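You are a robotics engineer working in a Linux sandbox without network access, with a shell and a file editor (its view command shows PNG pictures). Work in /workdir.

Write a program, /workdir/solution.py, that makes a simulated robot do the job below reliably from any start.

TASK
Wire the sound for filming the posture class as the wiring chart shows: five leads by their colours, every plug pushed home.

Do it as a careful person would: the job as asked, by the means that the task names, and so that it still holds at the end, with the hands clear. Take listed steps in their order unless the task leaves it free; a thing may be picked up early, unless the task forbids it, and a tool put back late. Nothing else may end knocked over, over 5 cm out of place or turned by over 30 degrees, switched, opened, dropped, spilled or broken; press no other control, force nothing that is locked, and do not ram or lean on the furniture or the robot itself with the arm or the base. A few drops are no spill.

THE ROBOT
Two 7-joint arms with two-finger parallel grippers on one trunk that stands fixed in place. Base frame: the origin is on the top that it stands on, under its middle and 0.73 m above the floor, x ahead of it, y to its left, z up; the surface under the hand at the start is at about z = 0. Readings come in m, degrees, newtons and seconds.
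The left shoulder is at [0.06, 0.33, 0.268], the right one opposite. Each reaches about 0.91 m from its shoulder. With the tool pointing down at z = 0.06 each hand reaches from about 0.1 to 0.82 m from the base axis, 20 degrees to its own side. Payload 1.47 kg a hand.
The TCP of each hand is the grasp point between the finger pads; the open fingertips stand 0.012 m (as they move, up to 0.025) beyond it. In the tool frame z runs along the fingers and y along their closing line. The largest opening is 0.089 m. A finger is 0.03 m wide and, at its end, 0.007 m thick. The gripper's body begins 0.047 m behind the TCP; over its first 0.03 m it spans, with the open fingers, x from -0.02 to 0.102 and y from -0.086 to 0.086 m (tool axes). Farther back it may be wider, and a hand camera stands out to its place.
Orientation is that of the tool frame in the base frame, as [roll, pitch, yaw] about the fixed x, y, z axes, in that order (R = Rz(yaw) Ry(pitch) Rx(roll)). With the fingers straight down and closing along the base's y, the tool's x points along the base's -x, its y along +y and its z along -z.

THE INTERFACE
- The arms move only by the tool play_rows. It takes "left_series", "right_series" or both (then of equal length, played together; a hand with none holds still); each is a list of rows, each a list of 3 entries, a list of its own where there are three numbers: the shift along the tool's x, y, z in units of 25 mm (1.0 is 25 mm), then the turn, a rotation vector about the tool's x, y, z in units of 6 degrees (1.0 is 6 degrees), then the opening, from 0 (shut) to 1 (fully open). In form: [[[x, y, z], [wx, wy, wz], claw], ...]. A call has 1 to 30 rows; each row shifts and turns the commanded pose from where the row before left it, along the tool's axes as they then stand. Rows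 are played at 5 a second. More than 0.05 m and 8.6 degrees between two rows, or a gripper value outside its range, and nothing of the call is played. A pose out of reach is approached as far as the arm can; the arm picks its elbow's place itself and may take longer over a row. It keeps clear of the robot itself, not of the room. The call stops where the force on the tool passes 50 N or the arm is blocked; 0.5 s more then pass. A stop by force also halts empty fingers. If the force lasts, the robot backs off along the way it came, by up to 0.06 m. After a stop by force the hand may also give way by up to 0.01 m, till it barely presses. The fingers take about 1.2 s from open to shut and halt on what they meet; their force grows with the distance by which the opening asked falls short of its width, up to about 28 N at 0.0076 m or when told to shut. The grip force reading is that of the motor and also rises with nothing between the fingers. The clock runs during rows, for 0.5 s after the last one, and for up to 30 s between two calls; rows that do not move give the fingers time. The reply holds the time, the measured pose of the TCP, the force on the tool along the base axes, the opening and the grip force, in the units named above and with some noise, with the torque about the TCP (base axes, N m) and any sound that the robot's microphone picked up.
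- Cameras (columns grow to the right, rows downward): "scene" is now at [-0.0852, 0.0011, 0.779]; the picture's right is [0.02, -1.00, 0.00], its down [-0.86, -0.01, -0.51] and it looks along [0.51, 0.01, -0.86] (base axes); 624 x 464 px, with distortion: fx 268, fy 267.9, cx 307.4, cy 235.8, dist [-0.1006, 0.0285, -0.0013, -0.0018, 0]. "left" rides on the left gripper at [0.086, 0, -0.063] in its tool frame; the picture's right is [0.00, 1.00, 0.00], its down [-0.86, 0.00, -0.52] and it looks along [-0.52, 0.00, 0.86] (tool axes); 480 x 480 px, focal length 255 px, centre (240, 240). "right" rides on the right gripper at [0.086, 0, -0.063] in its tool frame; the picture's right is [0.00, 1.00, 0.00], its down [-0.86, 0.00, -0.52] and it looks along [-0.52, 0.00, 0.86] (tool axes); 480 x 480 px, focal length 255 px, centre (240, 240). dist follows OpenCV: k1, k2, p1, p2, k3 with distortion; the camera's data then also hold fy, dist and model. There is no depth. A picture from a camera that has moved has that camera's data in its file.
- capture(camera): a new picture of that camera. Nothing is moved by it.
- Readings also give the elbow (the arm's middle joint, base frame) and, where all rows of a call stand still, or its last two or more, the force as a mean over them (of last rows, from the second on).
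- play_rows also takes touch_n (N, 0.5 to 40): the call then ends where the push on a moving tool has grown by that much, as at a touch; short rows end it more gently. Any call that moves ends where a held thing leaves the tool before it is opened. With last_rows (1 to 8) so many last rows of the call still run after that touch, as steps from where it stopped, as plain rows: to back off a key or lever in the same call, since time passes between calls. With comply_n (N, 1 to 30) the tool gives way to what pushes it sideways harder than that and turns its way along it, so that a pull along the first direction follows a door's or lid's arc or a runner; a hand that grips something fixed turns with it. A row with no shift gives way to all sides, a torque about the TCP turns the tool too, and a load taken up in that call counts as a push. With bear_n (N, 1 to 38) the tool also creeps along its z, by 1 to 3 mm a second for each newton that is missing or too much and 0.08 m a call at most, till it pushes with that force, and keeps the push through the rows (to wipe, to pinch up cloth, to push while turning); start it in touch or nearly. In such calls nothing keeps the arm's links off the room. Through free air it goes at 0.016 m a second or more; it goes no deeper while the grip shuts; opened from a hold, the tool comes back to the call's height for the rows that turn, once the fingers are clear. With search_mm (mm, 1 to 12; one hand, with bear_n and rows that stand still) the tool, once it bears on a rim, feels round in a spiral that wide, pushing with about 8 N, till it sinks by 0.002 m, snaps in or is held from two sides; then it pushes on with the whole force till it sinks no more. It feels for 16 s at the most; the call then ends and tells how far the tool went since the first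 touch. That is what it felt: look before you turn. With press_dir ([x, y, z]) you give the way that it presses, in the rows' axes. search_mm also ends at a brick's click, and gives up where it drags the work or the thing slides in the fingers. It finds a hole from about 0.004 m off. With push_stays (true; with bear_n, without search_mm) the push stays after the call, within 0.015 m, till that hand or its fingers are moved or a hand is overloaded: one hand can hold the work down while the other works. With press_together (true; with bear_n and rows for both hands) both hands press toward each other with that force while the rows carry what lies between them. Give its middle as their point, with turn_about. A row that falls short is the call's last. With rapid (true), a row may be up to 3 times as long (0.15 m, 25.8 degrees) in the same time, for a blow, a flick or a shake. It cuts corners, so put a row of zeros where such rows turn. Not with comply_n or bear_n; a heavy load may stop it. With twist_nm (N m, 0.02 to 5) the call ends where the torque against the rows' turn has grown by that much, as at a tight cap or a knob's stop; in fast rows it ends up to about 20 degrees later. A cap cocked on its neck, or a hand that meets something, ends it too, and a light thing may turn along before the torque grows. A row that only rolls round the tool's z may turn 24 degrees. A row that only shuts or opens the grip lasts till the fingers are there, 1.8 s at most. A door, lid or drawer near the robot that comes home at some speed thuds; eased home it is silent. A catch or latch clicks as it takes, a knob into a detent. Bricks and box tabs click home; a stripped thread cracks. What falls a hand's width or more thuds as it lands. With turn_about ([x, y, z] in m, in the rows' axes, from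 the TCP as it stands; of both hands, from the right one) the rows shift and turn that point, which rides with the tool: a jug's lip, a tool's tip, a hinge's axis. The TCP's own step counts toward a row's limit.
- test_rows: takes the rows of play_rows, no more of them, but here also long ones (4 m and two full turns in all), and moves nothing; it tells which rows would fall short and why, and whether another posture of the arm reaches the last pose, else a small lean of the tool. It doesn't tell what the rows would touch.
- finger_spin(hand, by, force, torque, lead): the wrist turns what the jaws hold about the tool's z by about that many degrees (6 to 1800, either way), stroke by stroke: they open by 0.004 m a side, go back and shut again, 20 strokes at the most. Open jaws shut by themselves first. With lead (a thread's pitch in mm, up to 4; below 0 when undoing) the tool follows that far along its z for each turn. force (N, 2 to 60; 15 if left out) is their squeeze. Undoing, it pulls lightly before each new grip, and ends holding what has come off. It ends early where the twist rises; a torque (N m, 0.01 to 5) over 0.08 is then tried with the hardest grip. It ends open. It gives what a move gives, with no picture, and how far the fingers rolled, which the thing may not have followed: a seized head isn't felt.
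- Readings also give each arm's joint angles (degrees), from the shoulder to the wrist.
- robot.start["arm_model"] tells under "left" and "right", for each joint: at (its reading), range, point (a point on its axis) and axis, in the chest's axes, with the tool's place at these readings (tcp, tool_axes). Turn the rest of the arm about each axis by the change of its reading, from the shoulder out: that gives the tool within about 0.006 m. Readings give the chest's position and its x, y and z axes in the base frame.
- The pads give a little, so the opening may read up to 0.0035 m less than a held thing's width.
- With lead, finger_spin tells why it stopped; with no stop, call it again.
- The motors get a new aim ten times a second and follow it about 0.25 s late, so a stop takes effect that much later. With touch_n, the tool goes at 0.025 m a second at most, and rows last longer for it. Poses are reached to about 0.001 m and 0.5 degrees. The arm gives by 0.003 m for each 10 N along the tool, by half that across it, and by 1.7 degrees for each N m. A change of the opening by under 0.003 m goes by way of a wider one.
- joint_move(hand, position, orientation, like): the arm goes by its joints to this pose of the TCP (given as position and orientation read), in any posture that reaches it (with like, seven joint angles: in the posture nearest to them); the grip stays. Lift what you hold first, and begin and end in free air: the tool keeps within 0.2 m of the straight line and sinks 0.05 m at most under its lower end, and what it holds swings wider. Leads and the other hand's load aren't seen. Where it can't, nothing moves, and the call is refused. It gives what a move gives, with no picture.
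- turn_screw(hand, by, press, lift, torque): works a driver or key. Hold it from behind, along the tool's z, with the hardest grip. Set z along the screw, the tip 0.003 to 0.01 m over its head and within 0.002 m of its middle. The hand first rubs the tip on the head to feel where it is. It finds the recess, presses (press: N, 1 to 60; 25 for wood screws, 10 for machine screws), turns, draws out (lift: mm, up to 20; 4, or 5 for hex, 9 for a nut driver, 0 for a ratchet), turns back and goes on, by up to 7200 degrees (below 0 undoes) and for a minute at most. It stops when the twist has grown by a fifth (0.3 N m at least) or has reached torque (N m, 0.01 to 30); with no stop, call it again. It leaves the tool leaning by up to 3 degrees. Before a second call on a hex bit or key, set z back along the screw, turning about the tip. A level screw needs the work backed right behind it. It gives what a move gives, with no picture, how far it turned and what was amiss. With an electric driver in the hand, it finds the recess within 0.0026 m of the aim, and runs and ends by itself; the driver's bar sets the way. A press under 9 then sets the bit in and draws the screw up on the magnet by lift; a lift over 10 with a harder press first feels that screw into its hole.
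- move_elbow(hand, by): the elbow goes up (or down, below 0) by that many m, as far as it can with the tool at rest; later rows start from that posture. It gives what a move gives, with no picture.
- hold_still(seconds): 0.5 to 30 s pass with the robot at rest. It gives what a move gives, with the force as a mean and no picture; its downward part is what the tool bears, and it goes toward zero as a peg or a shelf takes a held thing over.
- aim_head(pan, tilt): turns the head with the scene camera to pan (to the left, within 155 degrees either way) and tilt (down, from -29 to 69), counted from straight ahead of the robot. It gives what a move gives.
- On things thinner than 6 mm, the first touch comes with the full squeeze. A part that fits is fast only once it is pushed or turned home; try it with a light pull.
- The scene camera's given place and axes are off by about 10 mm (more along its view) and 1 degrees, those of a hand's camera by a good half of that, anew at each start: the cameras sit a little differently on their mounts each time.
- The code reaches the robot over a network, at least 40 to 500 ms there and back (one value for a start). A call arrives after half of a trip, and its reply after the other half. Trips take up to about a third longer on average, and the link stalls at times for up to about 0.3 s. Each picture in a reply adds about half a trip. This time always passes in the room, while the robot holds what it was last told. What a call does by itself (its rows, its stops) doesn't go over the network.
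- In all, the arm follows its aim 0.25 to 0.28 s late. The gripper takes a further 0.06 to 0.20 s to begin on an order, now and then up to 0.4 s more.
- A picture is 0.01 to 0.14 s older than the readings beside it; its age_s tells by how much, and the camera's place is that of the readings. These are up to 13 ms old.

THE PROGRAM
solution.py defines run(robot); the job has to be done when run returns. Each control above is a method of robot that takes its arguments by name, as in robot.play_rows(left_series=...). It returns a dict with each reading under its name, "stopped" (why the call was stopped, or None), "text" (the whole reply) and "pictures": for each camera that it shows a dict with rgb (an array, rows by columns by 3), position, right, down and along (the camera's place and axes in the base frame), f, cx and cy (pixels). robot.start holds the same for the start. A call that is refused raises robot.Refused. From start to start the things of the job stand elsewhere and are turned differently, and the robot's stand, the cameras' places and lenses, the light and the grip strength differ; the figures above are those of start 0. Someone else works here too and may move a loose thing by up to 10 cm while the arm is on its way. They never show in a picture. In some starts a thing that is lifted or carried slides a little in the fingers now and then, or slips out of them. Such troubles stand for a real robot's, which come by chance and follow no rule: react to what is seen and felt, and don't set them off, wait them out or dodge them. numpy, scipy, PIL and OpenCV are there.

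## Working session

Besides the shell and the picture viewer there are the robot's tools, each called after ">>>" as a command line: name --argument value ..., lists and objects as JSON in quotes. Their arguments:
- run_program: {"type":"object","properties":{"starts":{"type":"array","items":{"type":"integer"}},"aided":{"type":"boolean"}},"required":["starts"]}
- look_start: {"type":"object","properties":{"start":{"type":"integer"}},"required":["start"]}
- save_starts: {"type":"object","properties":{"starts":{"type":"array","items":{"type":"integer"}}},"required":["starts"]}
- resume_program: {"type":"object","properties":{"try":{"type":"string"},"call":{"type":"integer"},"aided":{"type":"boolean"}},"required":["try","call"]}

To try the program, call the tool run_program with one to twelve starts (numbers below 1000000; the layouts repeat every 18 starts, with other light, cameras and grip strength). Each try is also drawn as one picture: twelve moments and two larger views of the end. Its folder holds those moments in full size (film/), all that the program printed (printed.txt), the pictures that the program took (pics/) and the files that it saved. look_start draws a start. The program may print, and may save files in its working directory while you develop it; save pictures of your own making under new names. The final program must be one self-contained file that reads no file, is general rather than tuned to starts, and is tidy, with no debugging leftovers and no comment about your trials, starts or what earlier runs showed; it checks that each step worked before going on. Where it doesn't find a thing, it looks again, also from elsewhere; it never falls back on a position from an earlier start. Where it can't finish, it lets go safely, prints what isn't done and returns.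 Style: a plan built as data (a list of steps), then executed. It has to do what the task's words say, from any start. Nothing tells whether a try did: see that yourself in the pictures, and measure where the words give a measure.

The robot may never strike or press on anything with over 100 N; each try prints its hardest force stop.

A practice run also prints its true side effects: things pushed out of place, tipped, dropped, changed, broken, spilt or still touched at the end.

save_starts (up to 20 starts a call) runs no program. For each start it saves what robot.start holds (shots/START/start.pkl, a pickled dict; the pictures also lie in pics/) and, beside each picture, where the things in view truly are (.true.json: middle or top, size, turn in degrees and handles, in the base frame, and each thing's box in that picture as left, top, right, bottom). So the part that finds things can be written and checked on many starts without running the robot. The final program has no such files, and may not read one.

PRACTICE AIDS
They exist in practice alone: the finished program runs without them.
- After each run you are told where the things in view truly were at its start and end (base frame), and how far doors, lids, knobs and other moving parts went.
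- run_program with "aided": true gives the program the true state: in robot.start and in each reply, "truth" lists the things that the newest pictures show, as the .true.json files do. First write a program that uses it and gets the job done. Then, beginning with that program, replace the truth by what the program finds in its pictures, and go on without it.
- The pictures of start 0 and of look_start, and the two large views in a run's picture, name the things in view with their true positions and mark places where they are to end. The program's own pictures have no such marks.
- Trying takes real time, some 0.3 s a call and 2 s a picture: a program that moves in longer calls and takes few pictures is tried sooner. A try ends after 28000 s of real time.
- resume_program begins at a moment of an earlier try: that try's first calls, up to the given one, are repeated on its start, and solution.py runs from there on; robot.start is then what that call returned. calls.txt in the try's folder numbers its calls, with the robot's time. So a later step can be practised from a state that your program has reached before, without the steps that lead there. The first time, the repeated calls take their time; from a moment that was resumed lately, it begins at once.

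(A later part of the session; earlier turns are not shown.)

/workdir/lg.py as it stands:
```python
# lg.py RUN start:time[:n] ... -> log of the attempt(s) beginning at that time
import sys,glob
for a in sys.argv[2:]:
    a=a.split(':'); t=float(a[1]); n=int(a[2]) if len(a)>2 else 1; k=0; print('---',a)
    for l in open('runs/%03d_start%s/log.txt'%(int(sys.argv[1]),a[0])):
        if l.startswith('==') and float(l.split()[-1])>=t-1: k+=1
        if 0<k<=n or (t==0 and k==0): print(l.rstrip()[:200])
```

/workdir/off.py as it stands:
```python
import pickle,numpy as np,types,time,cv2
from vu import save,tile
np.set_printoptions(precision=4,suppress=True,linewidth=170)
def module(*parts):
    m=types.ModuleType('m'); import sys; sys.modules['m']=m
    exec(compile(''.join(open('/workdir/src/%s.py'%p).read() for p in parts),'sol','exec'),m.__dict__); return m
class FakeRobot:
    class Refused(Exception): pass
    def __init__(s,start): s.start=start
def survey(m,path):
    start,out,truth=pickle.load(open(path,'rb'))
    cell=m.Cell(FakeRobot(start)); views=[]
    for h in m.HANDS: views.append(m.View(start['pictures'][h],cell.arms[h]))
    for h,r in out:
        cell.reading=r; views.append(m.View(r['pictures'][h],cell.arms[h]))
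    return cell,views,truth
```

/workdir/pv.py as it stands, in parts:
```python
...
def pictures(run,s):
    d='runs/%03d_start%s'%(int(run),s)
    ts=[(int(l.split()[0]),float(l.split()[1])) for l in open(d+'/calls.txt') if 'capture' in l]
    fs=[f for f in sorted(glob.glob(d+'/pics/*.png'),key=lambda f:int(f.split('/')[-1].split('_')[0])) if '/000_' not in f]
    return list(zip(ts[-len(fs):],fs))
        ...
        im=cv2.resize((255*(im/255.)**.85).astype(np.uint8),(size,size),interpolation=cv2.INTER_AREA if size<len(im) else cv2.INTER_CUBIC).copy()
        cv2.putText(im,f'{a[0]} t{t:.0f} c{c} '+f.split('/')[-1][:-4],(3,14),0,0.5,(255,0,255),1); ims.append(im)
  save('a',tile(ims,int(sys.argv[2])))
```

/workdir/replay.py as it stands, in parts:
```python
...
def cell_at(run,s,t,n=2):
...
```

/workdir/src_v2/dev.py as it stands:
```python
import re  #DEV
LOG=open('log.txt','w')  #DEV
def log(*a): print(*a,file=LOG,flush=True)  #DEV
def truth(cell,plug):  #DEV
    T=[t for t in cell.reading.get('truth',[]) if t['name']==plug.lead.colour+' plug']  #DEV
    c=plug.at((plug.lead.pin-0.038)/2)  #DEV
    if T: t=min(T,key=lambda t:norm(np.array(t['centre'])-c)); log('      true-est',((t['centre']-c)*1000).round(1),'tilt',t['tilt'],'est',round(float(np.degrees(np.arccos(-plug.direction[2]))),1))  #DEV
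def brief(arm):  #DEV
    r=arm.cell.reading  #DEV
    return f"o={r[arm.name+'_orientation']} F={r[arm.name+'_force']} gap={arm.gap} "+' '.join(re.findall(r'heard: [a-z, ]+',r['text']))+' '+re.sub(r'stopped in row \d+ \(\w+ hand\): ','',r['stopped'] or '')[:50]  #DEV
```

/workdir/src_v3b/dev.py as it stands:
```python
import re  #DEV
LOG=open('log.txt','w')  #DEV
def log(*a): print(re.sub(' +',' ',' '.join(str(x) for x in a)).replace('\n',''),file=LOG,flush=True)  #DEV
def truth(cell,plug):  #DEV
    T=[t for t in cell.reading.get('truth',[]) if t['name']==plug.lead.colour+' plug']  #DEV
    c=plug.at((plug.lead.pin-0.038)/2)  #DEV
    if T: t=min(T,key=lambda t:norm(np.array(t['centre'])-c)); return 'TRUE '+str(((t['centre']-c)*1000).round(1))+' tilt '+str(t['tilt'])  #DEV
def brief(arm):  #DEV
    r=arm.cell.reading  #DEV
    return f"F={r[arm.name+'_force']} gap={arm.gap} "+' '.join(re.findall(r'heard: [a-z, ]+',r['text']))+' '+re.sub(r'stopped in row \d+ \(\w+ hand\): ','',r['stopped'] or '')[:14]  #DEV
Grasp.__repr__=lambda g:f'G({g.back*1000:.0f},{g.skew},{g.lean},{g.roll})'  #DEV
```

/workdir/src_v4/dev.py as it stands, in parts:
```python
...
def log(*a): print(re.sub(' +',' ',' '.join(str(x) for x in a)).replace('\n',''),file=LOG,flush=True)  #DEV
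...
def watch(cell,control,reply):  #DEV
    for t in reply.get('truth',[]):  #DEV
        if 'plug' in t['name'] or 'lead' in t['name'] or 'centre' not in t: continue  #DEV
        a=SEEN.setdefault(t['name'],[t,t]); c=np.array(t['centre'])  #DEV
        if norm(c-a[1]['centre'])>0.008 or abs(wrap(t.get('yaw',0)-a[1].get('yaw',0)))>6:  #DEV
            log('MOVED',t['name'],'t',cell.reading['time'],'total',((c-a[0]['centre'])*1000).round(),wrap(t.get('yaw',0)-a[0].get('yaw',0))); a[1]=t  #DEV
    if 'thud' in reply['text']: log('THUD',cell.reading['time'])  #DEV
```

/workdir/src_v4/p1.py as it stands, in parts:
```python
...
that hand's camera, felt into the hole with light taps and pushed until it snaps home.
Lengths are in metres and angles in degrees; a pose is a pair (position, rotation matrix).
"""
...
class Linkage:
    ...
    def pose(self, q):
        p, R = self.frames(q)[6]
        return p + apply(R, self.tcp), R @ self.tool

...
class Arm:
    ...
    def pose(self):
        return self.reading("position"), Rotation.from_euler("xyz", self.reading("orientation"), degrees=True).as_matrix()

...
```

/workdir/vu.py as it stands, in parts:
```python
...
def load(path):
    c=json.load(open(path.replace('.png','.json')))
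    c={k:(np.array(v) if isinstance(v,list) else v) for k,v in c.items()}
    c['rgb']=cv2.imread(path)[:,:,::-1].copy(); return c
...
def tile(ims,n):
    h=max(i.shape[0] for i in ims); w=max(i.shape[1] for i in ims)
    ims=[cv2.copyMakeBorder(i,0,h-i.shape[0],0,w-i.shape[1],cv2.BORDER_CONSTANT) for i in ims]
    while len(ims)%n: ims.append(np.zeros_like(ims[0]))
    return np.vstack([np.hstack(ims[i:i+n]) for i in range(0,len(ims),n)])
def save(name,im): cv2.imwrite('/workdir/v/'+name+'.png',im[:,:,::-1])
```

```bash
cd /workdir && sed -i "s/if 'plug' in t\['name'\] or 'lead' in t\['name'\]/if 'plug' in t['name'] or 'roller' in t['name'] or 'lead' in t['name']/" src/dev.py && for s in 1 4 5 6 7 8 9 10 11 12 14 16; do awk -v s=$s '/^==/{t=$NF} /^cover/{c=$0} /^DONE/{ if (c!="cover {}" || $0 ~ /False/) print s,t,c,$0}' runs/023_start$s/log.txt; done | cut -c1-130; python3 lg.py 23 9:1370 10:1328 11:1182 11:749 | grep -v MOVED | cut -c1-130
```

```text
1 773.8 cover {} DONE SPKR IN False TRUE [-0. 1.5 12.7] tilt 2
9 967.7 cover {} DONE CLIP False TRUE [ 0.8 -0.8 2.2] tilt 1
9 1369.7 cover {} DONE SPKR False TRUE [-0.8 -0.3 4.8] tilt 1
10 1327.8 cover {} DONE MIC False TRUE [-0. 0.9 2.8] tilt 1
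11 749.0 cover {} DONE CLIP False TRUE [0.3 0.5 2.7] tilt 2
11 1181.9 cover {} DONE MUSIC False TRUE [-0.1 -0.1 2.7] tilt 1
16 1246.0 cover {} DONE SPKR False TRUE [ 0.9 -0.5 10.6] tilt 2
--- ['9', '1370']
== purple SPKR t 1369.7
move [ 0.169 -0.026 0.008] 170 left G(22,0,50,0) 0 5.8 [ 24. 25. 30. 114. 21. 83. -145.]
close 0.95 0.005 [ 1. -2. 0.] TRUE [-1.5 0.7 0.5] tilt 90
then G(22,0,50,0) 0 5.8 2
close 0.99 0.008 [-1. 1. -0.] TRUE [-0.6 -0.5 0.5] tilt 90
shut 0.0149 [-1.4 0.4 -0.2] TRUE [-0.6 0.5 -0.5] tilt 90
before -15 [ 5. -15. 64. 145. -48. 26. -83.] F=[-0.5, -0.2, -0.1] gap=0.0149
cover {}
hover slid 0.2 side 1.4 ring [2. 0.1 0. ] TRUE [-0.4 -0.6 -0.4] tilt 1 F=[-0.7, -0.4, -1.0] gap=0.0149
 tap [ 0. 0. -0.5] [-0.4 -0.2 -1. ] 0.15 F=[0.4, -0.4, 0.6] gap=0.0149 the force on t
 tap [ 2.8 0. -0.4] [ 2.4 -0.1 0.4] 0.06 F=[-0.6, 0.0, -0.3] gap=0.0149 the force on t
 tap [-3. 0. 0.2] [-2.3 0.2 -0.9] 0.21 F=[1.8, 0.4, 0.5] gap=0.0149 the force on t
 tap [-0.7 1.8 -0. ] [-0.6 1. -3.4] 0.89 F=[-0.7, -0.7, -0.6] gap=0.0149 the force on t
 try [-0.5 0.9 -7.9] F=[-0.1, -0.8, 0.8] gap=0.0149
 push [-0.2 0. 20. ] F=[-0.5, -2.3, 3.3] gap=0.0149
 push [-0.3 0.1 17.6] F=[-0.2, -0.9, 3.8] gap=0.0149
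 push [ 0. 0.5 14.4] F=[-1.1, -1.7, 3.5] gap=0.0149
 push [-0.3 0.3 12.8] F=[-1.2, 0.6, 5.9] gap=0.0149
 push [ 0.1 -0.1 11.3] F=[-0.9, 0.9, 10.0] gap=0.0149
 push [ 0.4 -0.4 8.2] F=[-1.2, 0.1, 10.8] gap=0.0149
 push [ 0.3 -0.3 6.9] F=[-2.1, 1.4, 14.1] gap=0.0149
 push [ 0.1 -0.5 6.3] F=[-1.2, 1.2, 16.1] gap=0.0149
 push [ 0. -0.8 5.1] F=[-1.1, 2.5, 20.9] gap=0.0149
DONE SPKR False TRUE [-0.8 -0.3 4.8] tilt 1
 push [-0.3 -0.1 1.1] F=[-1.9, 1.1, 9.3] gap=0.0149
 push [ 0.2 -1. 0.9] F=[-3.1, 4.2, 16.3] gap=0.0149
 push [-0.1 -1.4 0. ] F=[-4.2, 2.0, 20.3] gap=0.0149
 push [-0.1 -1.3 -0.5] F=[-3.4, 1.3, 23.3] gap=0.0149
 push [-0.3 -1.4 -0.9] F=[-3.8, 1.8, 29.9] gap=0.0149
 push [-0.2 -1.7 -1.3] F=[-3.9, 0.9, 34.3] gap=0.0149
AFRESH SPKR False TRUE [-0.8 -0.3 3.8] tilt 1
--- ['10', '1328']
== red MIC t 1327.8
stand (0.33, 0.25, 0.34)
merits [0.45 0.45 0.45 0.45 0.45 0.55 0.93 0.46 0.58 0.67]
survey {'MIC': array([-0., 0., 0.])}
move [ 0.316 -0.191 0.008] -90 left G(22,0,50,0) 0 9.7 [ 72. 14. -13. 130. 109. 27. -130.]
close 0.96 0.004 [-2. -2. -0.] TRUE [ 0.6 0.1 -0.5] tilt 90
then G(22,0,50,0) 0 9.6 22
close 0.98 0.003 [ 0. 0. -0.] TRUE [ 0.6 0.1 -0.5] tilt 90
shut 0.0146 [-0.1 -0. 0.9] TRUE [-0.4 0.1 -0.5] tilt 90
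before 0 [ 54. -7. 11. 144. -59. 41. -70.] F=[-0.8, 0.7, -0.2] gap=0.0146
cover {}
hover slid -0.6 side -0.4 ring [ 0.5 -0.8 0. ] TRUE [ 0.3 0.2 -0.3] tilt 1 F=[0.2, -0.1, -0.4] gap=0.0146
 tap [ 0. 0. -0.5] [ 0.2 0.3 -6.8] 0.94 F=[-0.6, -1.0, 1.0] gap=0.0146
 try [ 0.2 0.2 -7.9] F=[-0.8, 0.8, 0.0] gap=0.0146
 push [ 0. -0.4 19.6] F=[-0.9, 0.5, 2.5] gap=0.0146
 push [ 0.1 -0.6 16.3] F=[-0.1, 0.0, 3.8] gap=0.0146
 push [ 0.1 -0.2 13.3] F=[0.4, 0.3, 3.6] gap=0.0146
 push [-0.4 -0.4 12.3] F=[-0.8, -0.5, 4.2] gap=0.0146
 push [-0.3 -0.4 11. ] F=[-1.3, 0.2, 9.2] gap=0.0146
 push [ 0.5 -0.8 9.8] F=[-1.4, 0.6, 11.8] gap=0.0146
 push [ 0.4 -1.1 6.7] F=[0.1, 0.0, 8.8] gap=0.0146
 push [ 0.4 -0.8 4.1] F=[0.0, -0.9, 9.9] gap=0.0146
 push [ 0.1 -0.7 3. ] F=[-1.4, -0.7, 15.5] gap=0.0146
 push [ 0. -0.6 2.8] F=[-1.7, -0.5, 18.6] gap=0.0146
DONE MIC False TRUE [-0. 0.9 2.8] tilt 1
 push [ 0. 0. -1.3] F=[-2.0, -4.0, 5.0] gap=0.0148
 push [ 0.4 -0.2 -1.4] F=[-3.7, -1.8, 10.3] gap=0.0148
 push [ 0.5 -0.4 -1.7] F=[-2.2, -1.3, 13.9] gap=0.0148
 push [ 0.6 -0.6 -2.1] F=[-2.9, -1.2, 18.5] gap=0.0148
 push [ 0.7 -0.9 -2.6] F=[-3.6, -0.7, 24.0] gap=0.0148
 push [ 0.7 -1.3 -2.9] F=[-0.9, -1.1, 28.0] gap=0.0148
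AFRESH MIC False TRUE [-0. 1.9 2.8] tilt 1
overlay []
 push [ 0. -0.2 7. ] F=[-2.6, 5.4, 7.9] gap=0.0149
 push [ 0.4 -0.6 6.9] F=[-2.4, 4.7, 10.9] gap=0.0149
 push [ 0.4 -0.8 6.8] F=[-1.8, 3.3, 14.3] gap=0.0149
 push [ 0.4 -0.8 6.5] F=[-0.8, 2.3, 18.9] gap=0.0149
 push [ 0.4 -1.2 4.9] F=[-1.4, 3.0, 21.3] gap=0.0149
 push [ 0.1 -0.8 4.4] F=[-0.7, 3.7, 23.7] gap=0.0149
 push [-0.1 -0.7 2. ] F=[-1.0, 1.3, 24.1] gap=0.0149
 push [ 0.5 -1.2 0.9] F=[-1.1, 2.2, 27.6] gap=0.0149
AFRESH MIC False TRUE [-0. 0.9 1.8] tilt 1
overlay [('blue', 'purple', 2), ('purple', 'green', 6)]
 push [ 0.5 -0.1 6.7] F=[-4.7, 4.6, 7.2] gap=0.0149
 push [ 0.8 -0.5 6.6] F=[-2.7, 4.0, 9.1] gap=0.0149
 push [ 0.5 -0.9 6.5] F=[-2.6, 3.4, 15.1] gap=0.0149
 push [ 0.2 -1.2 5.2] F=[-1.3, 3.4, 17.7] gap=0.0149
 push [ 0.1 -1.3 5.1] F=[-0.9, 1.9, 20.6] gap=0.0149
 push [ 0.1 -1.3 5. ] F=[-1.5, 1.6, 25.1] gap=0.0149
 push [ 0.2 -1. 2.3] F=[0.7, 1.2, 24.8] gap=0.0149
 push [ 0.1 -1.2 1. ] F=[0.5, 0.2, 26.9] gap=0.0149
 push [ 0. -1.1 -0.2] F=[-1.7, -0.3, 31.8] gap=0.0149
AFRESH MIC False TRUE [-0. 1.9 1.8] tilt 2
overlay []
 push [0.1 0.3 7.5] F=[-1.7, -1.0, 6.4] gap=0.0149
 push [0.3 0.4 6.5] F=[-0.9, -2.4, 12.0] gap=0.0149
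 push [-0. 0.9 6.1] F=[-1.6, -2.3, 17.9] gap=0.0149
 push [0.4 1.4 5.8] F=[-1.5, -1.7, 22.3] gap=0.0149
 push [0.4 1.7 5.5] F=[-1.0, -0.8, 25.1] gap=0.0149
 push [0.2 1.1 2. ] F=[-0.1, 1.3, 24.0] gap=0.0149
 push [ 0.3 1.2 -0. ] F=[0.2, 0.2, 25.2] gap=0.0149
 push [ 0.2 0.9 -3.6] F=[1.7, 3.3, 23.0] gap=0.0149
 push [ 0.3 0.3 -4.7] F=[-1.6, 1.4, 28.2] gap=0.0149
AFRESH MIC False TRUE [-0. 0.9 1.8] tilt 1
--- ['11', '1182']
== green MUSIC t 1181.9
move [ 0.316 -0.22 0.006] -90 left G(22,6,50,0) 0 16.7 [ 90. 19. -28. 125. 118. 25. -127.]
close 0.95 0.005 [ 1. -0. -0.] TRUE [-0.8 0.2 0. ] tilt 90
move [ 0.317 -0.22 0.006] -91 right G(22,6,50,0) -15 17.6 [ -23. 82. 97. 128. -67. 140. -163.]
close 0.95 0.006 [-2. 0. -0.] TRUE [ 1.2 -0.1 0. ] tilt 90
then G(22,6,50,0) -15 16.1 8
close 0.92 0.011 [ 0. -0. -0.] TRUE [1.1 0.4 0. ] tilt 90
shut 0.0121 [ 0.9 0.4 -0.8] TRUE [ 1.1 -0.6 0. ] tilt 90
refused joint_move it found no way there; nothing moved [-19. 27. 101. 136. -68. 79. -46.] [array([ -62., -20., -3., 125., -1., 76
split helped
before -15 [-19. 27. 102. 136. -68. 79. -46.] F=[-0.8, 0.2, -0.1] gap=0.0121
cover {}
hover slid -0.6 side -0.6 ring [ 0.5 -0.1 0. ] TRUE [-0.6 0.9 -0.3] tilt 2 F=[0.4, -0.8, -0.3] gap=0.0121
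 tap [ 0. 0. -0.5] [-1.1 1.7 0.4] 0.01 F=[-0.6, -0.8, 0.7] gap=0.0121 the force on t
 tap [ 0.5 -0.2 0.2] [-0.1 -0.3 -0.5] 0.26 F=[0.7, 1.1, 0.5] gap=0.0121 the force on t
 tap [1.3 0. 0.1] [ 0.9 0.1 -1.7] 0.93 F=[1.6, 0.7, -0.6] gap=0.0121 the force on t
 try [ 0.8 0.1 -5.2] F=[-0.8, 0.2, 2.7] gap=0.0121
 push [-0.2 0.1 6.6] F=[-1.0, -1.2, 5.7] gap=0.0121
 push [-0.3 0.6 5.4] F=[-0.5, -1.3, 9.8] gap=0.0121
 push [0. 0.5 3.8] F=[-1.4, -1.9, 13.5] gap=0.0116
 push [-0.6 1. 2.3] F=[-2.0, -3.1, 17.3] gap=0.0116
 push [-0.7 1.3 2. ] F=[-2.1, -3.9, 24.6] gap=0.0116
DONE MUSIC False TRUE [-0.1 -0.1 2.7] tilt 1
 push [-0.1 0.2 0.2] F=[1.1, 1.4, 5.7] gap=0.0121
 push [-0.2 0.1 -0.2] F=[1.3, -0.5, 11.1] gap=0.0121
 push [-0.5 0.4 -1.2] F=[-0.9, -1.9, 17.1] gap=0.0121
 push [-0.4 0.8 -1.5] F=[-4.5, -3.8, 24.7] gap=0.0121
 push [-0.1 1.3 -2. ] F=[-3.4, -2.8, 28.3] gap=0.0121
AFRESH MUSIC False TRUE [-1.1 -0.1 2.7] tilt 3
 push [-0.1 -0.1 6. ] F=[-1.0, -0.1, 4.9] gap=0.0118
 push [0.6 0.7 3.7] F=[-1.2, -1.4, 8.4] gap=0.0118
 push [0.4 0.8 1.2] F=[-0.1, -2.2, 10.8] gap=0.0118 heard: snap
 push [0.3 0.9 1.2] F=[-0.6, -1.7, 13.1] gap=0.0118
 push [0.2 1. 1.1] F=[-1.6, -1.8, 15.9] gap=0.0118
AFRESH CLIP True TRUE [ 0. -0.1 -0.3] tilt 1
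overlay [('green', 'red', 10), ('yellow', 'red', 5), ('yellow', 'green', 14)]
 push [-0.2 -0.1 7.6] F=[-2.3, 4.9, 9.2] gap=0.012
 push [-0. -1. 7.3] F=[-1.8, 5.6, 15.3] gap=0.012
 push [-0. -1.6 7.3] F=[-1.2, 3.0, 17.9] gap=0.012
 push [-0.2 -1.9 7. ] F=[-2.3, 3.6, 22.0] gap=0.012
 push [-0.6 -1.5 6.7] F=[-2.6, 1.8, 25.0] gap=0.012
 push [-1.4 -0.6 3.2] F=[-0.6, -0.4, 23.8] gap=0.012
 push [-0.8 -0.5 0.9] F=[-2.0, 0.2, 25.3] gap=0.012
 push [-0.6 -0.5 -1.4] F=[-2.6, 1.0, 27.6] gap=0.012
AFRESH MUSIC False TRUE [-1.1 0.9 2.7] tilt 3
overlay [('green', 'red', 19), ('green', 'yellow', 9), ('yellow', 'red', 16), ('yellow', 'green', 27)]
 push [-0.1 0.2 7. ] F=[-1.2, -2.0, 6.6] gap=0.0117
 push [0.4 1.3 6.7] F=[-2.9, -3.3, 12.8] gap=0.0117
 push [0.3 1.4 6.5] F=[-0.9, -3.4, 17.5] gap=0.0117
 push [0.3 1. 6.2] F=[-1.7, -2.1, 21.4] gap=0.0117
 push [0.2 1.1 5.1] F=[-1.5, -2.6, 23.6] gap=0.0117
 push [-0.1 1. 1.9] F=[-0.2, 0.1, 24.9] gap=0.0117
 push [ 0.3 1.2 -0. ] F=[-1.4, -1.7, 26.9] gap=0.0117
 push [ 0.1 0.9 -1.2] F=[-1.3, -0.1, 30.6] gap=0.0117
AFRESH MUSIC False TRUE [-1.1 -0.1 2.7] tilt 4
--- ['11', '749']
== yellow CLIP t 749.0
move [ 0.174 -0.116 0.006] -130 right G(22,0,50,0) 0 8.1 [ -10. 39. 72. 123. -18. 96. -148.]
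close 0.96 0.007 [ 2. -0. -0.] TRUE [-0.6 -0.9 0. ] tilt 90
then G(22,0,50,0) 0 8.2 1
close 0.96 0.004 [-0. -0. -0.] TRUE [-0.3 -0.5 0. ] tilt 90
shut 0.0116 [ 0.3 0.2 -0.8] TRUE [-0.3 -0.5 0. ] tilt 90
refused joint_move it found no way there; nothing moved [ 5. -3. 69. 136. -52. 46. -67.] [array([ -62., -20., -3., 125., -1., 76.,
split helped
before 0 [ 9. -3. 66. 136. -53. 47. -67.] F=[-0.5, 0.4, 0.1] gap=0.0116
cover {}
hover slid -0.2 side 0.1 ring [0.1 0.2 0. ] TRUE [-0.5 0.7 -0.9] tilt 3 F=[-0.2, 0.0, 0.0] gap=0.0116
 tap [ 0. 0. -0.5] [ 1.2 -0.2 -1.1] 0.23 F=[-0.2, 0.2, 0.1] gap=0.0116 the force on t
 tap [-0.2 0. -0.6] [ 0.5 -0.6 -0.9] 0.15 F=[0.3, 0.6, 0.1] gap=0.0116 the force on t
 tap [-0.7 0.3 -0.6] [-0.4 -0.7 0.4] 0.05 F=[0.8, 0.6, 1.0] gap=0.0116 the force on t
 tap [1.5 0. 0.1] [ 1.8 0.8 -0.9] 0.5 F=[-0.3, -1.4, 0.6] gap=0.0116 the force on t
 tap [ 1.5 0. -0. ] [ 1. -0.1 -2.9] 0.96 F=[0.0, 0.0, -1.4] gap=0.0116 the force on t
 try [ 0.9 0.3 -5.1] F=[-0.4, -1.5, 3.6] gap=0.0116
 push [-0.2 0. 6.8] F=[-0.8, -1.5, 5.7] gap=0.0116
 push [-0.4 0.1 5.8] F=[0.0, -1.1, 8.2] gap=0.0116
 push [-0.1 0.2 5.1] F=[-2.0, -1.2, 11.6] gap=0.0116
 push [0.2 1.1 3.5] F=[-2.7, -4.0, 15.4] gap=0.0118
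 push [0. 1.6 3.1] F=[-1.6, -2.4, 20.2] gap=0.0118
DONE CLIP False TRUE [0.3 0.5 2.7] tilt 2
 push [-0.1 0.4 -1. ] F=[-2.1, -0.4, 7.3] gap=0.0119
 push [ 0. 0.6 -2.2] F=[-1.9, -0.3, 10.9] gap=0.0119
 push [ 0.1 1. -3.3] F=[-1.7, -0.4, 13.5] gap=0.0119
 push [ 0.1 1.3 -3.5] F=[-1.9, -1.3, 18.4] gap=0.012
 push [-0.1 1.3 -4. ] F=[-3.3, -2.1, 24.0] gap=0.012
 push [-0.1 1.5 -4.1] F=[-1.5, -1.4, 28.0] gap=0.012
AFRESH CLIP False TRUE [-1.7 -0.5 2.7] tilt 2
```

```bash
cd /workdir && cat > dv.py <<'E'
# dv.py RUN cols size start:time ... -> pictures before / hover / done of the attempt starting at that time (hand zoom)
import sys
from pv import *
ims=[]; size=int(sys.argv[3])
for a in sys.argv[4:]:
    a=a.split(':'); P=pictures(sys.argv[1],a[0]); t0=float(a[1])
    T=[float(l.split()[-1]) for l in open('runs/%03d_start%s/log.txt'%(int(sys.argv[1]),a[0])) if l.startswith('==')]
    t1=min([t for t in T if t>t0+1],default=1e9)
    sel=[p for p in P if t0<p[0][1]<=t1+.1]
    low=[i for i,p in enumerate(sel) if load(p[1])['position'][2]<.12 and load(p[1])['along'][2]>-.5]
    for (c,t),f in sel[low[0]-1:low[0]+3] if low else sel[-4:]:
        im=cv2.imread(f)[:,:,::-1][130:430,90:390]
        if load(f)['along'][2]>-.5 and load(f)['down'][2]>0: im=im[::-1,::-1]
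        im=cv2.resize((255*(im/255.)**.8).astype(np.uint8),(size,size),interpolation=cv2.INTER_CUBIC).copy()
        cv2.putText(im,f'{a[0]} t{t:.0f} c{c}',(3,14),0,0.5,(255,0,255),1); ims.append(im)
save('a',tile(ims,int(sys.argv[2])))
E
python3 dv.py 23 4 380 9:1370 10:1328 11:1182 11:749
```

```text
(no output)
```

View /workdir/v/a.png

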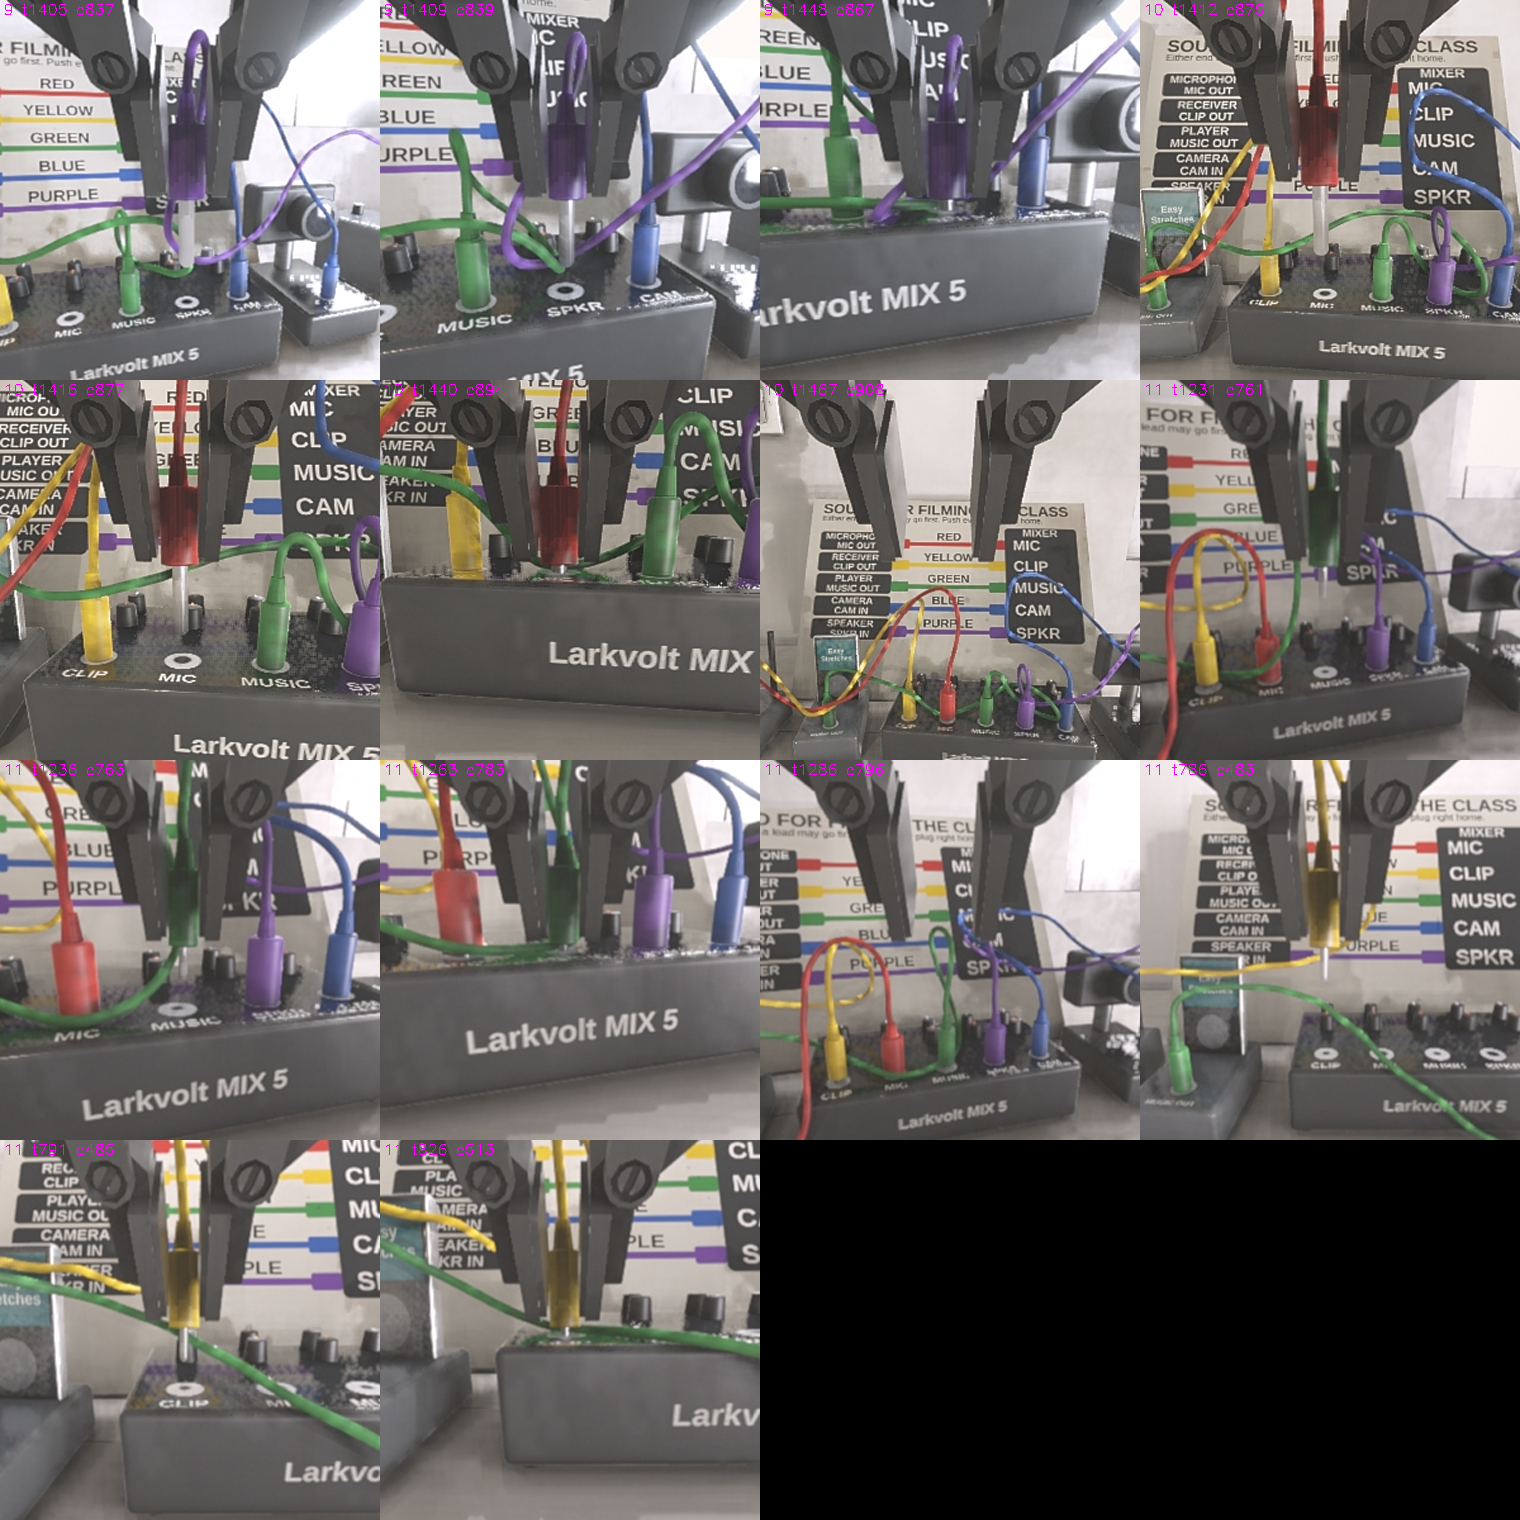

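```bash
cd /workdir && python3 lg.py 23 1:774 16:1246 9:853 4:290:4 | grep -v "MOVED.*roller\|  tap" | cut -c1-170
```

```text
--- ['1', '774']
== purple SPKR IN t 773.8
move [ 0.31 -0.312 0.008] -90 right G(22,0,50,0) 45 11.6 [ 10. -5. 32. 149. -34. 75. 152.]
close 0.97 0.006 [ 0. 0. -0.] TRUE [-1.5 0.5 -0.5] tilt 90
then G(22,0,50,0) 45 12.9 49
close 0.96 0.005 [-0. -0. -0.] TRUE [-1.2 0.6 -0.5] tilt 90
shut 0.0149 [0.2 0.2 0.3] TRUE [-0.2 0.6 -0.5] tilt 90
before 45 [-44. -32. 3. 163. 51. 59. 62.] F=[0.2, -0.8, -0.2] gap=0.0149
cover {}
hover slid -0.6 side -0.6 ring [ 0.1 -0.7 0. ] TRUE [-0.6 1.7 0.1] tilt 4 F=[0.8, -0.6, -1.0] gap=0.0149
 tap [ 0. 0. -0.5] [ 0.1 0.4 -1.8] 0.46 F=[0.5, 0.3, 0.4] gap=0.0149 the force on t
 tap [-1.7 -0.2 -0.4] [-1.5 -0.7 -0.3] 0.06 F=[0.2, 0.5, 0.6] gap=0.0149 the force on t
 tap [ 2. 0. -0.1] [ 2. -0.4 -1.7] 0.72 F=[0.0, -0.1, 0.3] gap=0.0149 the force on t
 try [ 1.9 -0.2 -8.6] F=[-2.5, 0.3, -0.2] gap=0.0149
 push [ 0.4 -0.1 20.7] F=[-4.1, 0.9, 5.3] gap=0.0149
 push [ 0.7 -0.3 19.3] F=[-3.3, 0.8, 8.6] gap=0.0149
 push [ 0.5 -0.5 18.4] F=[-1.9, 1.4, 9.7] gap=0.0149
 push [-0.2 -0.9 14.2] F=[0.1, -0.5, 8.1] gap=0.0149
 push [-0.3 -1.1 12.7] F=[-3.2, -2.7, 12.3] gap=0.0149
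 push [-0.3 -1.2 11.9] F=[-2.9, -1.4, 18.2] gap=0.0149
DONE SPKR IN False TRUE [-0. 1.5 12.7] tilt 2
 push [ 0.3 -0.6 1.9] F=[0.5, -3.6, 4.9] gap=0.0149
 push [ 0.1 -0.3 0.5] F=[-2.1, -1.0, 9.2] gap=0.0149
 push [ 0.2 -0.3 -2.2] F=[-0.1, -2.6, 9.5] gap=0.0149
 push [ 0.7 -0. -3.6] F=[-3.3, 1.7, 15.8] gap=0.0149
 push [ 1. -0.1 -3.7] F=[-2.1, 3.3, 22.8] gap=0.0149
 push [ 1.2 -0.4 -3.7] F=[-1.9, 1.6, 26.3] gap=0.0149
 push [ 1.3 -0.5 -3.7] F=[-2.8, 0.7, 33.7] gap=0.0149
AFRESH SPKR IN False TRUE [-2. 1.5 7.7] tilt 1
--- ['16', '1246']
== purple SPKR t 1246.0
stand (0.33, 0.25, 0.34)
merits [0.9 0.58 0.45 0.45 0.45 0.75 0.93 0.91 0.88 0.72]
survey {'MIC': array([-0., -0., -0.]), 'MUSIC': array([ 0., -0., -0.]), 'MIC OUT': array([-0., -0., -0.]), 'SPKR': array([-1., 0., 0.]), 'CLIP': array([-0., 0., -1.])}
move [0.318 0.007 0.008] 80 right G(22,6,50,0) -15 14.4 [ 90. -17. -49. 158. 98. 23. -139.]
close 0.91 0.011 [-1. -4. -0.] TRUE [-0.2 -0.5 0.5] tilt 90
then G(22,-6,50,0) 0 18.9 28
close 0.97 0.006 [ 0. 0. -0.] TRUE [-0.5 -0.9 0.5] tilt 90
shut 0.0148 [ 0.9 0.8 -0.8] TRUE [ 2.5 -0.9 -0.5] tilt 90
MOVED video camera t 1356.2 total [-65. 32. 8.] -52.0
before 0 [ 26. -35. 29. 167. -39. 24. -93.] F=[-0.5, -0.1, -0.9] gap=0.0148
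cover {}
hover slid -0.2 side 0.9 ring None TRUE [-0.7 1.3 -0.3] tilt 5 F=[-1.2, -1.0, -2.2] gap=0.0148
 tap [ 0. 0. -0.5] [-0.3 0.1 -0.3] 0.08 F=[-0.8, -0.1, -0.8] gap=0.0148 the force on t
 tap [ 3.8 0. -0.2] [ 4.5 0.3 -2.1] 0.72 F=[-0.3, 0.1, -0.8] gap=0.0148 the force on t
 try [ 4.4 0. -7.6] F=[-2.5, -0.6, 0.1] gap=0.0148
straighten 3.2 TRUE [-2.6 -0.4 0.2] tilt 3 F=[-1.3, -0.2, -0.8] gap=0.0148
 push [-0.1 0.3 18.9] F=[-0.7, -0.1, 3.0] gap=0.0148
 push [ 0.4 0.5 17.4] F=[-2.6, -1.7, 5.3] gap=0.0148
 push [ 1.3 0.9 16.3] F=[-3.6, -3.2, 11.2] gap=0.0148
 push [ 1. 0.5 15.5] F=[-2.5, -0.8, 14.6] gap=0.0148
 push [-0.9 0.3 10.3] F=[-2.0, -0.4, 7.7] gap=0.0148
 push [-1. 0.4 9.6] F=[-4.8, -0.9, 15.8] gap=0.0148
 push [-0.1 0.6 8.5] F=[-6.5, -2.0, 19.8] gap=0.0148
DONE SPKR False TRUE [ 0.9 -0.5 10.6] tilt 2
 push [0. 0.3 1.8] F=[-2.5, 1.0, 8.8] gap=0.015
 push [ 0.4 0.8 -0.9] F=[-2.4, 2.1, 9.6] gap=0.015
 push [ 0.2 0.5 -2.8] F=[-1.0, 3.7, 11.0] gap=0.015
 push [ 0.2 0.5 -3.9] F=[-3.6, 2.2, 17.5] gap=0.015
 push [ 0.3 0.6 -4. ] F=[-5.1, -0.8, 23.7] gap=0.015
 push [ 0.6 0.8 -4.1] F=[-7.2, 0.3, 33.2] gap=0.015
AFRESH SPKR False TRUE [-0.1 -0.5 5.6] tilt 1
MOVED video camera t 1414.6 total [-69. 37. 1.] -51.0
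--- ['9', '853']
== yellow CLIP t 853.0
stand (0.33, 0.25, 0.34)
merits [0.91 0.62 0.45 0.45 0.45 0.96 0.91 0.62 0.85 0.8 ]
stand (0.24, -0.3, 0.23)
stand (0.24, -0.3, 0.23)
stand (0.24, -0.3, 0.23)
stand (0.24, -0.3, 0.23)
merits [0.91 0.63 0.45 0.45 0.85 0.96 0.91 0.62 0.85 0.8 ]
survey {'MIC OUT': array([ 0., -0., 0.]), 'MIC': array([-1., 0., 0.]), 'CLIP': array([-2., 1., 1.]), 'SPKR IN': array([ 0., 1., -2.]), 'SPKR': array([-2., 0., 0.])}
move [ 0.136 -0.083 0.006] -140 right G(22,0,50,0) -15 7.9 [ -3. 30. 64. 124. -4. 88. -148.]
SETBACK plug the yellow lead into CLIP the left arm was stopped on its way: stopped (left hand): the force on the tool passed its limit at 50 N (the readings are from aft
--- ['4', '290', '4']
== green MUSIC OUT t 290.0
move [0.314 0.243 0.006] 90 right G(22,-6,50,0) 15 15.0 [ -15. 76. 78. 122. -118. 29. 44.]
SETBACK plug the green lead into MUSIC OUT the right arm has no clear way
== green MUSIC OUT t 307.7
move [0.314 0.242 0.006] 90 right G(22,-6,50,0) 15 15.0 [ -15. 76. 78. 122. -118. 29. 44.]
SETBACK plug the green lead into MUSIC OUT the right arm has no clear way
== green MUSIC t 320.3
move [ 0.293 -0.23 0.006] -90 left G(22,6,50,0) 15 14.7 [ -17. 73. 78. 126. -121. 28. 50.]
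SETBACK plug the green lead into MUSIC the left arm has no clear way
== green MUSIC t 333.9
move [ 0.293 -0.23 0.006] -90 left G(22,6,50,0) 15 14.7 [ -17. 73. 78. 126. -121. 28. 50.]
SETBACK plug the green lead into MUSIC the left arm has no clear way
```

```bash
cd /workdir && python3 dv.py 23 4 380 1:774 16:1246 9:968
```

```text
(no output)
```

View /workdir/v/a.png

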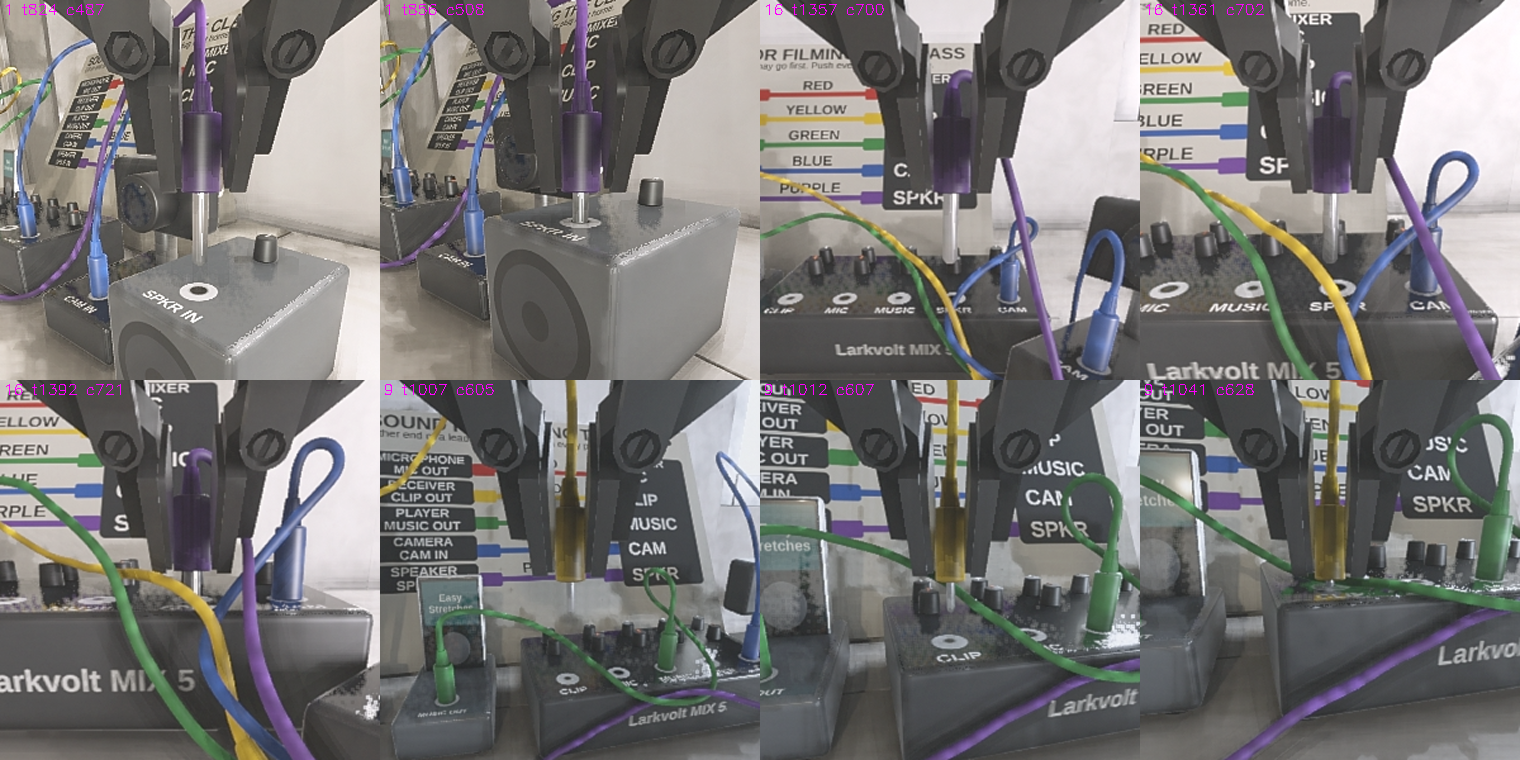

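```bash
cd /workdir && grep -n -i "force on the tool passed\|50 N\|blocked" runs/023_start9/calls.txt | cut -c1-300 | head; awk '$2>900 && $2<975' runs/023_start9/calls.txt | cut -c1-260 | tail -32; python3 lg.py 23 9:968 | head -8 | cut -c1-200
```

```text
553 910.8 s capture
554 912.6 s joint_move
555 914.3 s joint_move
556 914.5 s capture
557 920.2 s joint_move
558 922.0 s joint_move
559 924.7 s joint_move
560 924.8 s capture
561 928.3 s joint_move
562 931.6 s joint_move
563 931.7 s capture
564 934.2 s joint_move
565 936.4 s joint_move
566 938.9 s joint_move
567 939.0 s capture
568 941.7 s joint_move
569 941.8 s capture
570 945.0 s joint_move
571 948.0 s joint_move
572 948.2 s capture
573 950.5 s joint_move
574 953.1 s joint_move
575 956.9 s joint_move
576 959.5 s joint_move
577 959.6 s capture
578 964.7 s joint_move
579 966.4 s joint_move
580 967.7 s joint_move
581 969.6 s joint_move
582 971.4 s joint_move
583 971.5 s capture
584 974.1 s joint_move
--- ['9', '968']
== yellow CLIP t 967.7
move [ 0.136 -0.083 0.006] -140 right G(22,0,50,0) -15 7.9 [ -2. 30. 64. 124. -4. 88. -148.]
close 0.97 0.009 [ 0. -1. -0.] TRUE [ 0.5 -2. 0. ] tilt 90
then G(22,0,50,0) -15 7.9 1
close 0.96 0.01 [ 0. -0. -0.] TRUE [ 0.3 -1.8 0. ] tilt 90
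shut 0.0118 [-0.2 1. 0.7] TRUE [-0.7 0.2 0. ] tilt 90
refused joint_move it found no way there; nothing moved [ 19. -1. 58. 135. -47. 59. -58.] [array([ -62., -20., -3., 125., -1., 76., -142.]), array([ -6., 25., 70., 122., -1., 96., -150.])] right
```

```bash
cd /workdir && python3 - <<'E'
from replay import *
for (c,t),f in pictures(23,9):
    if 850<t<975: x=load(f); print(c,t,f[-13:],x['position'].round(2),x['along'].round(2))
E
python3 - <<'E'
import sys; sys.path.insert(0,'/workdir')
from PIL import Image
im=Image.open('/workdir/runs/023_start9/film.png'); print(im.size)
E
ls runs/023_start9/film; python3 pv.py 23 4 380 9:940:4
```

```text
515 853.1 /570_left.png [0.19 0.1  0.17] [ 0.81  0.46 -0.36]
518 857.8 /573_left.png [0.25 0.21 0.38] [ 0.21  0.   -0.98]
521 862.7 576_right.png [ 0.25 -0.21  0.38] [ 0.2  -0.   -0.98]
523 865.0 /578_left.png [0.33 0.25 0.34] [ 0.17 -0.   -0.98]
526 869.2 /581_left.png [0.42 0.4  0.35] [-0.05  0.07 -1.  ]
532 879.8 /588_left.png [0.38 0.04 0.31] [ 0.11  0.13 -0.99]
534 882.2 /590_left.png [ 0.17 -0.04  0.21] [ 0.77  0.36 -0.53]
537 886.0 /593_left.png [ 0.3  -0.2   0.34] [ 0.17 -0.   -0.99]
544 898.3 600_right.png [ 0.33 -0.25  0.34] [ 0.17  0.   -0.98]
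547 902.5 603_right.png [ 0.42 -0.4   0.35] [-0.05 -0.07 -1.  ]
551 908.3 607_right.png [ 0.38 -0.04  0.31] [ 0.11 -0.13 -0.98]
553 910.8 609_right.png [0.17 0.04 0.21] [ 0.77 -0.36 -0.53]
556 914.5 612_right.png [0.3  0.2  0.34] [ 0.17  0.   -0.98]
560 924.8 616_right.png [ 0.46 -0.44  0.38] [-0.07 -0.04 -1.  ]
563 931.7 620_right.png [ 0.3  -0.46  0.33] [ 0.34  0.   -0.94]
567 939.0 624_right.png [0.44 0.3  0.38] [-0. -0. -1.]
569 941.8 /626_left.png [0.46 0.44 0.38] [-0.07  0.04 -1.  ]
572 948.2 /629_left.png [0.3  0.46 0.33] [ 0.34  0.   -0.94]
577 959.6 /634_left.png [ 0.44 -0.3   0.38] [ 0. -0. -1.]
583 971.5 /640_left.png [0.25 0.21 0.38] [ 0.21 -0.   -0.98]
(1280, 1000)
00_0s.png
01_49s.png
02_104s.png
03_168s.png
04_266s.png
05_417s.png
06_677s.png
07_834s.png
08_1030s.png
09_1271s.png
10_1565s.png
11_1888s.png
```

View /workdir/v/a.png

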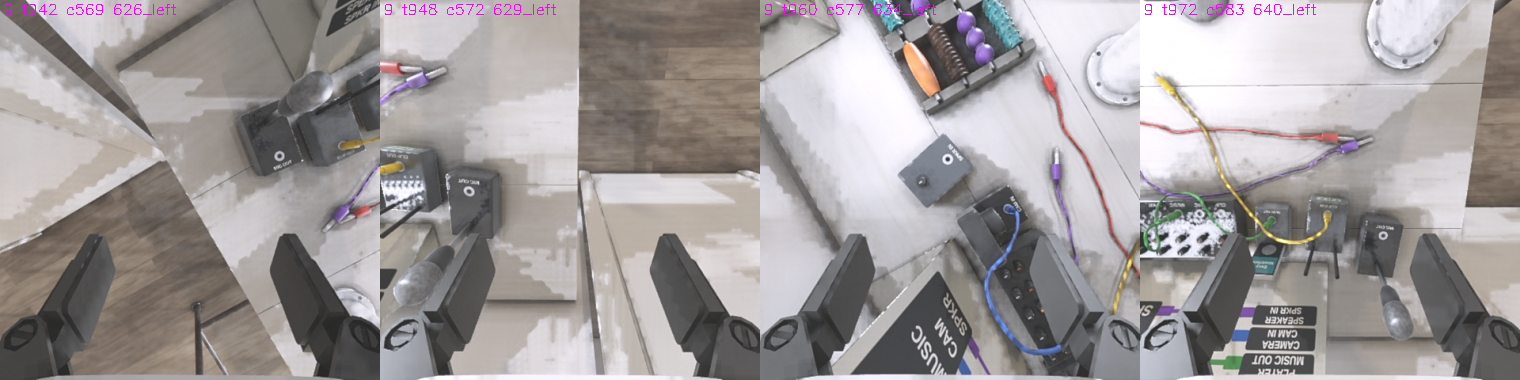

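```bash
cd /workdir && python3 - <<'E'
from vu import *
ims=[cv2.imread(f)[:,:,::-1] for f in ('runs/023_start9/film/07_834s.png','shots/9/pics/000_scene.png')]
print([i.shape for i in ims]); save('a',tile(ims,2))
E
python3 - <<'E'
from replay import *
cell=cell_at(23,9,853)
for a in cell.arms.values(): print(a.name,a.linkage.pose(a.PARKED)[0].round(2))
E
```

```text
[(400, 640, 3), (464, 624, 3)]
left [0.22 0.67 0.3 ]
right [ 0.22 -0.67  0.3 ]
```

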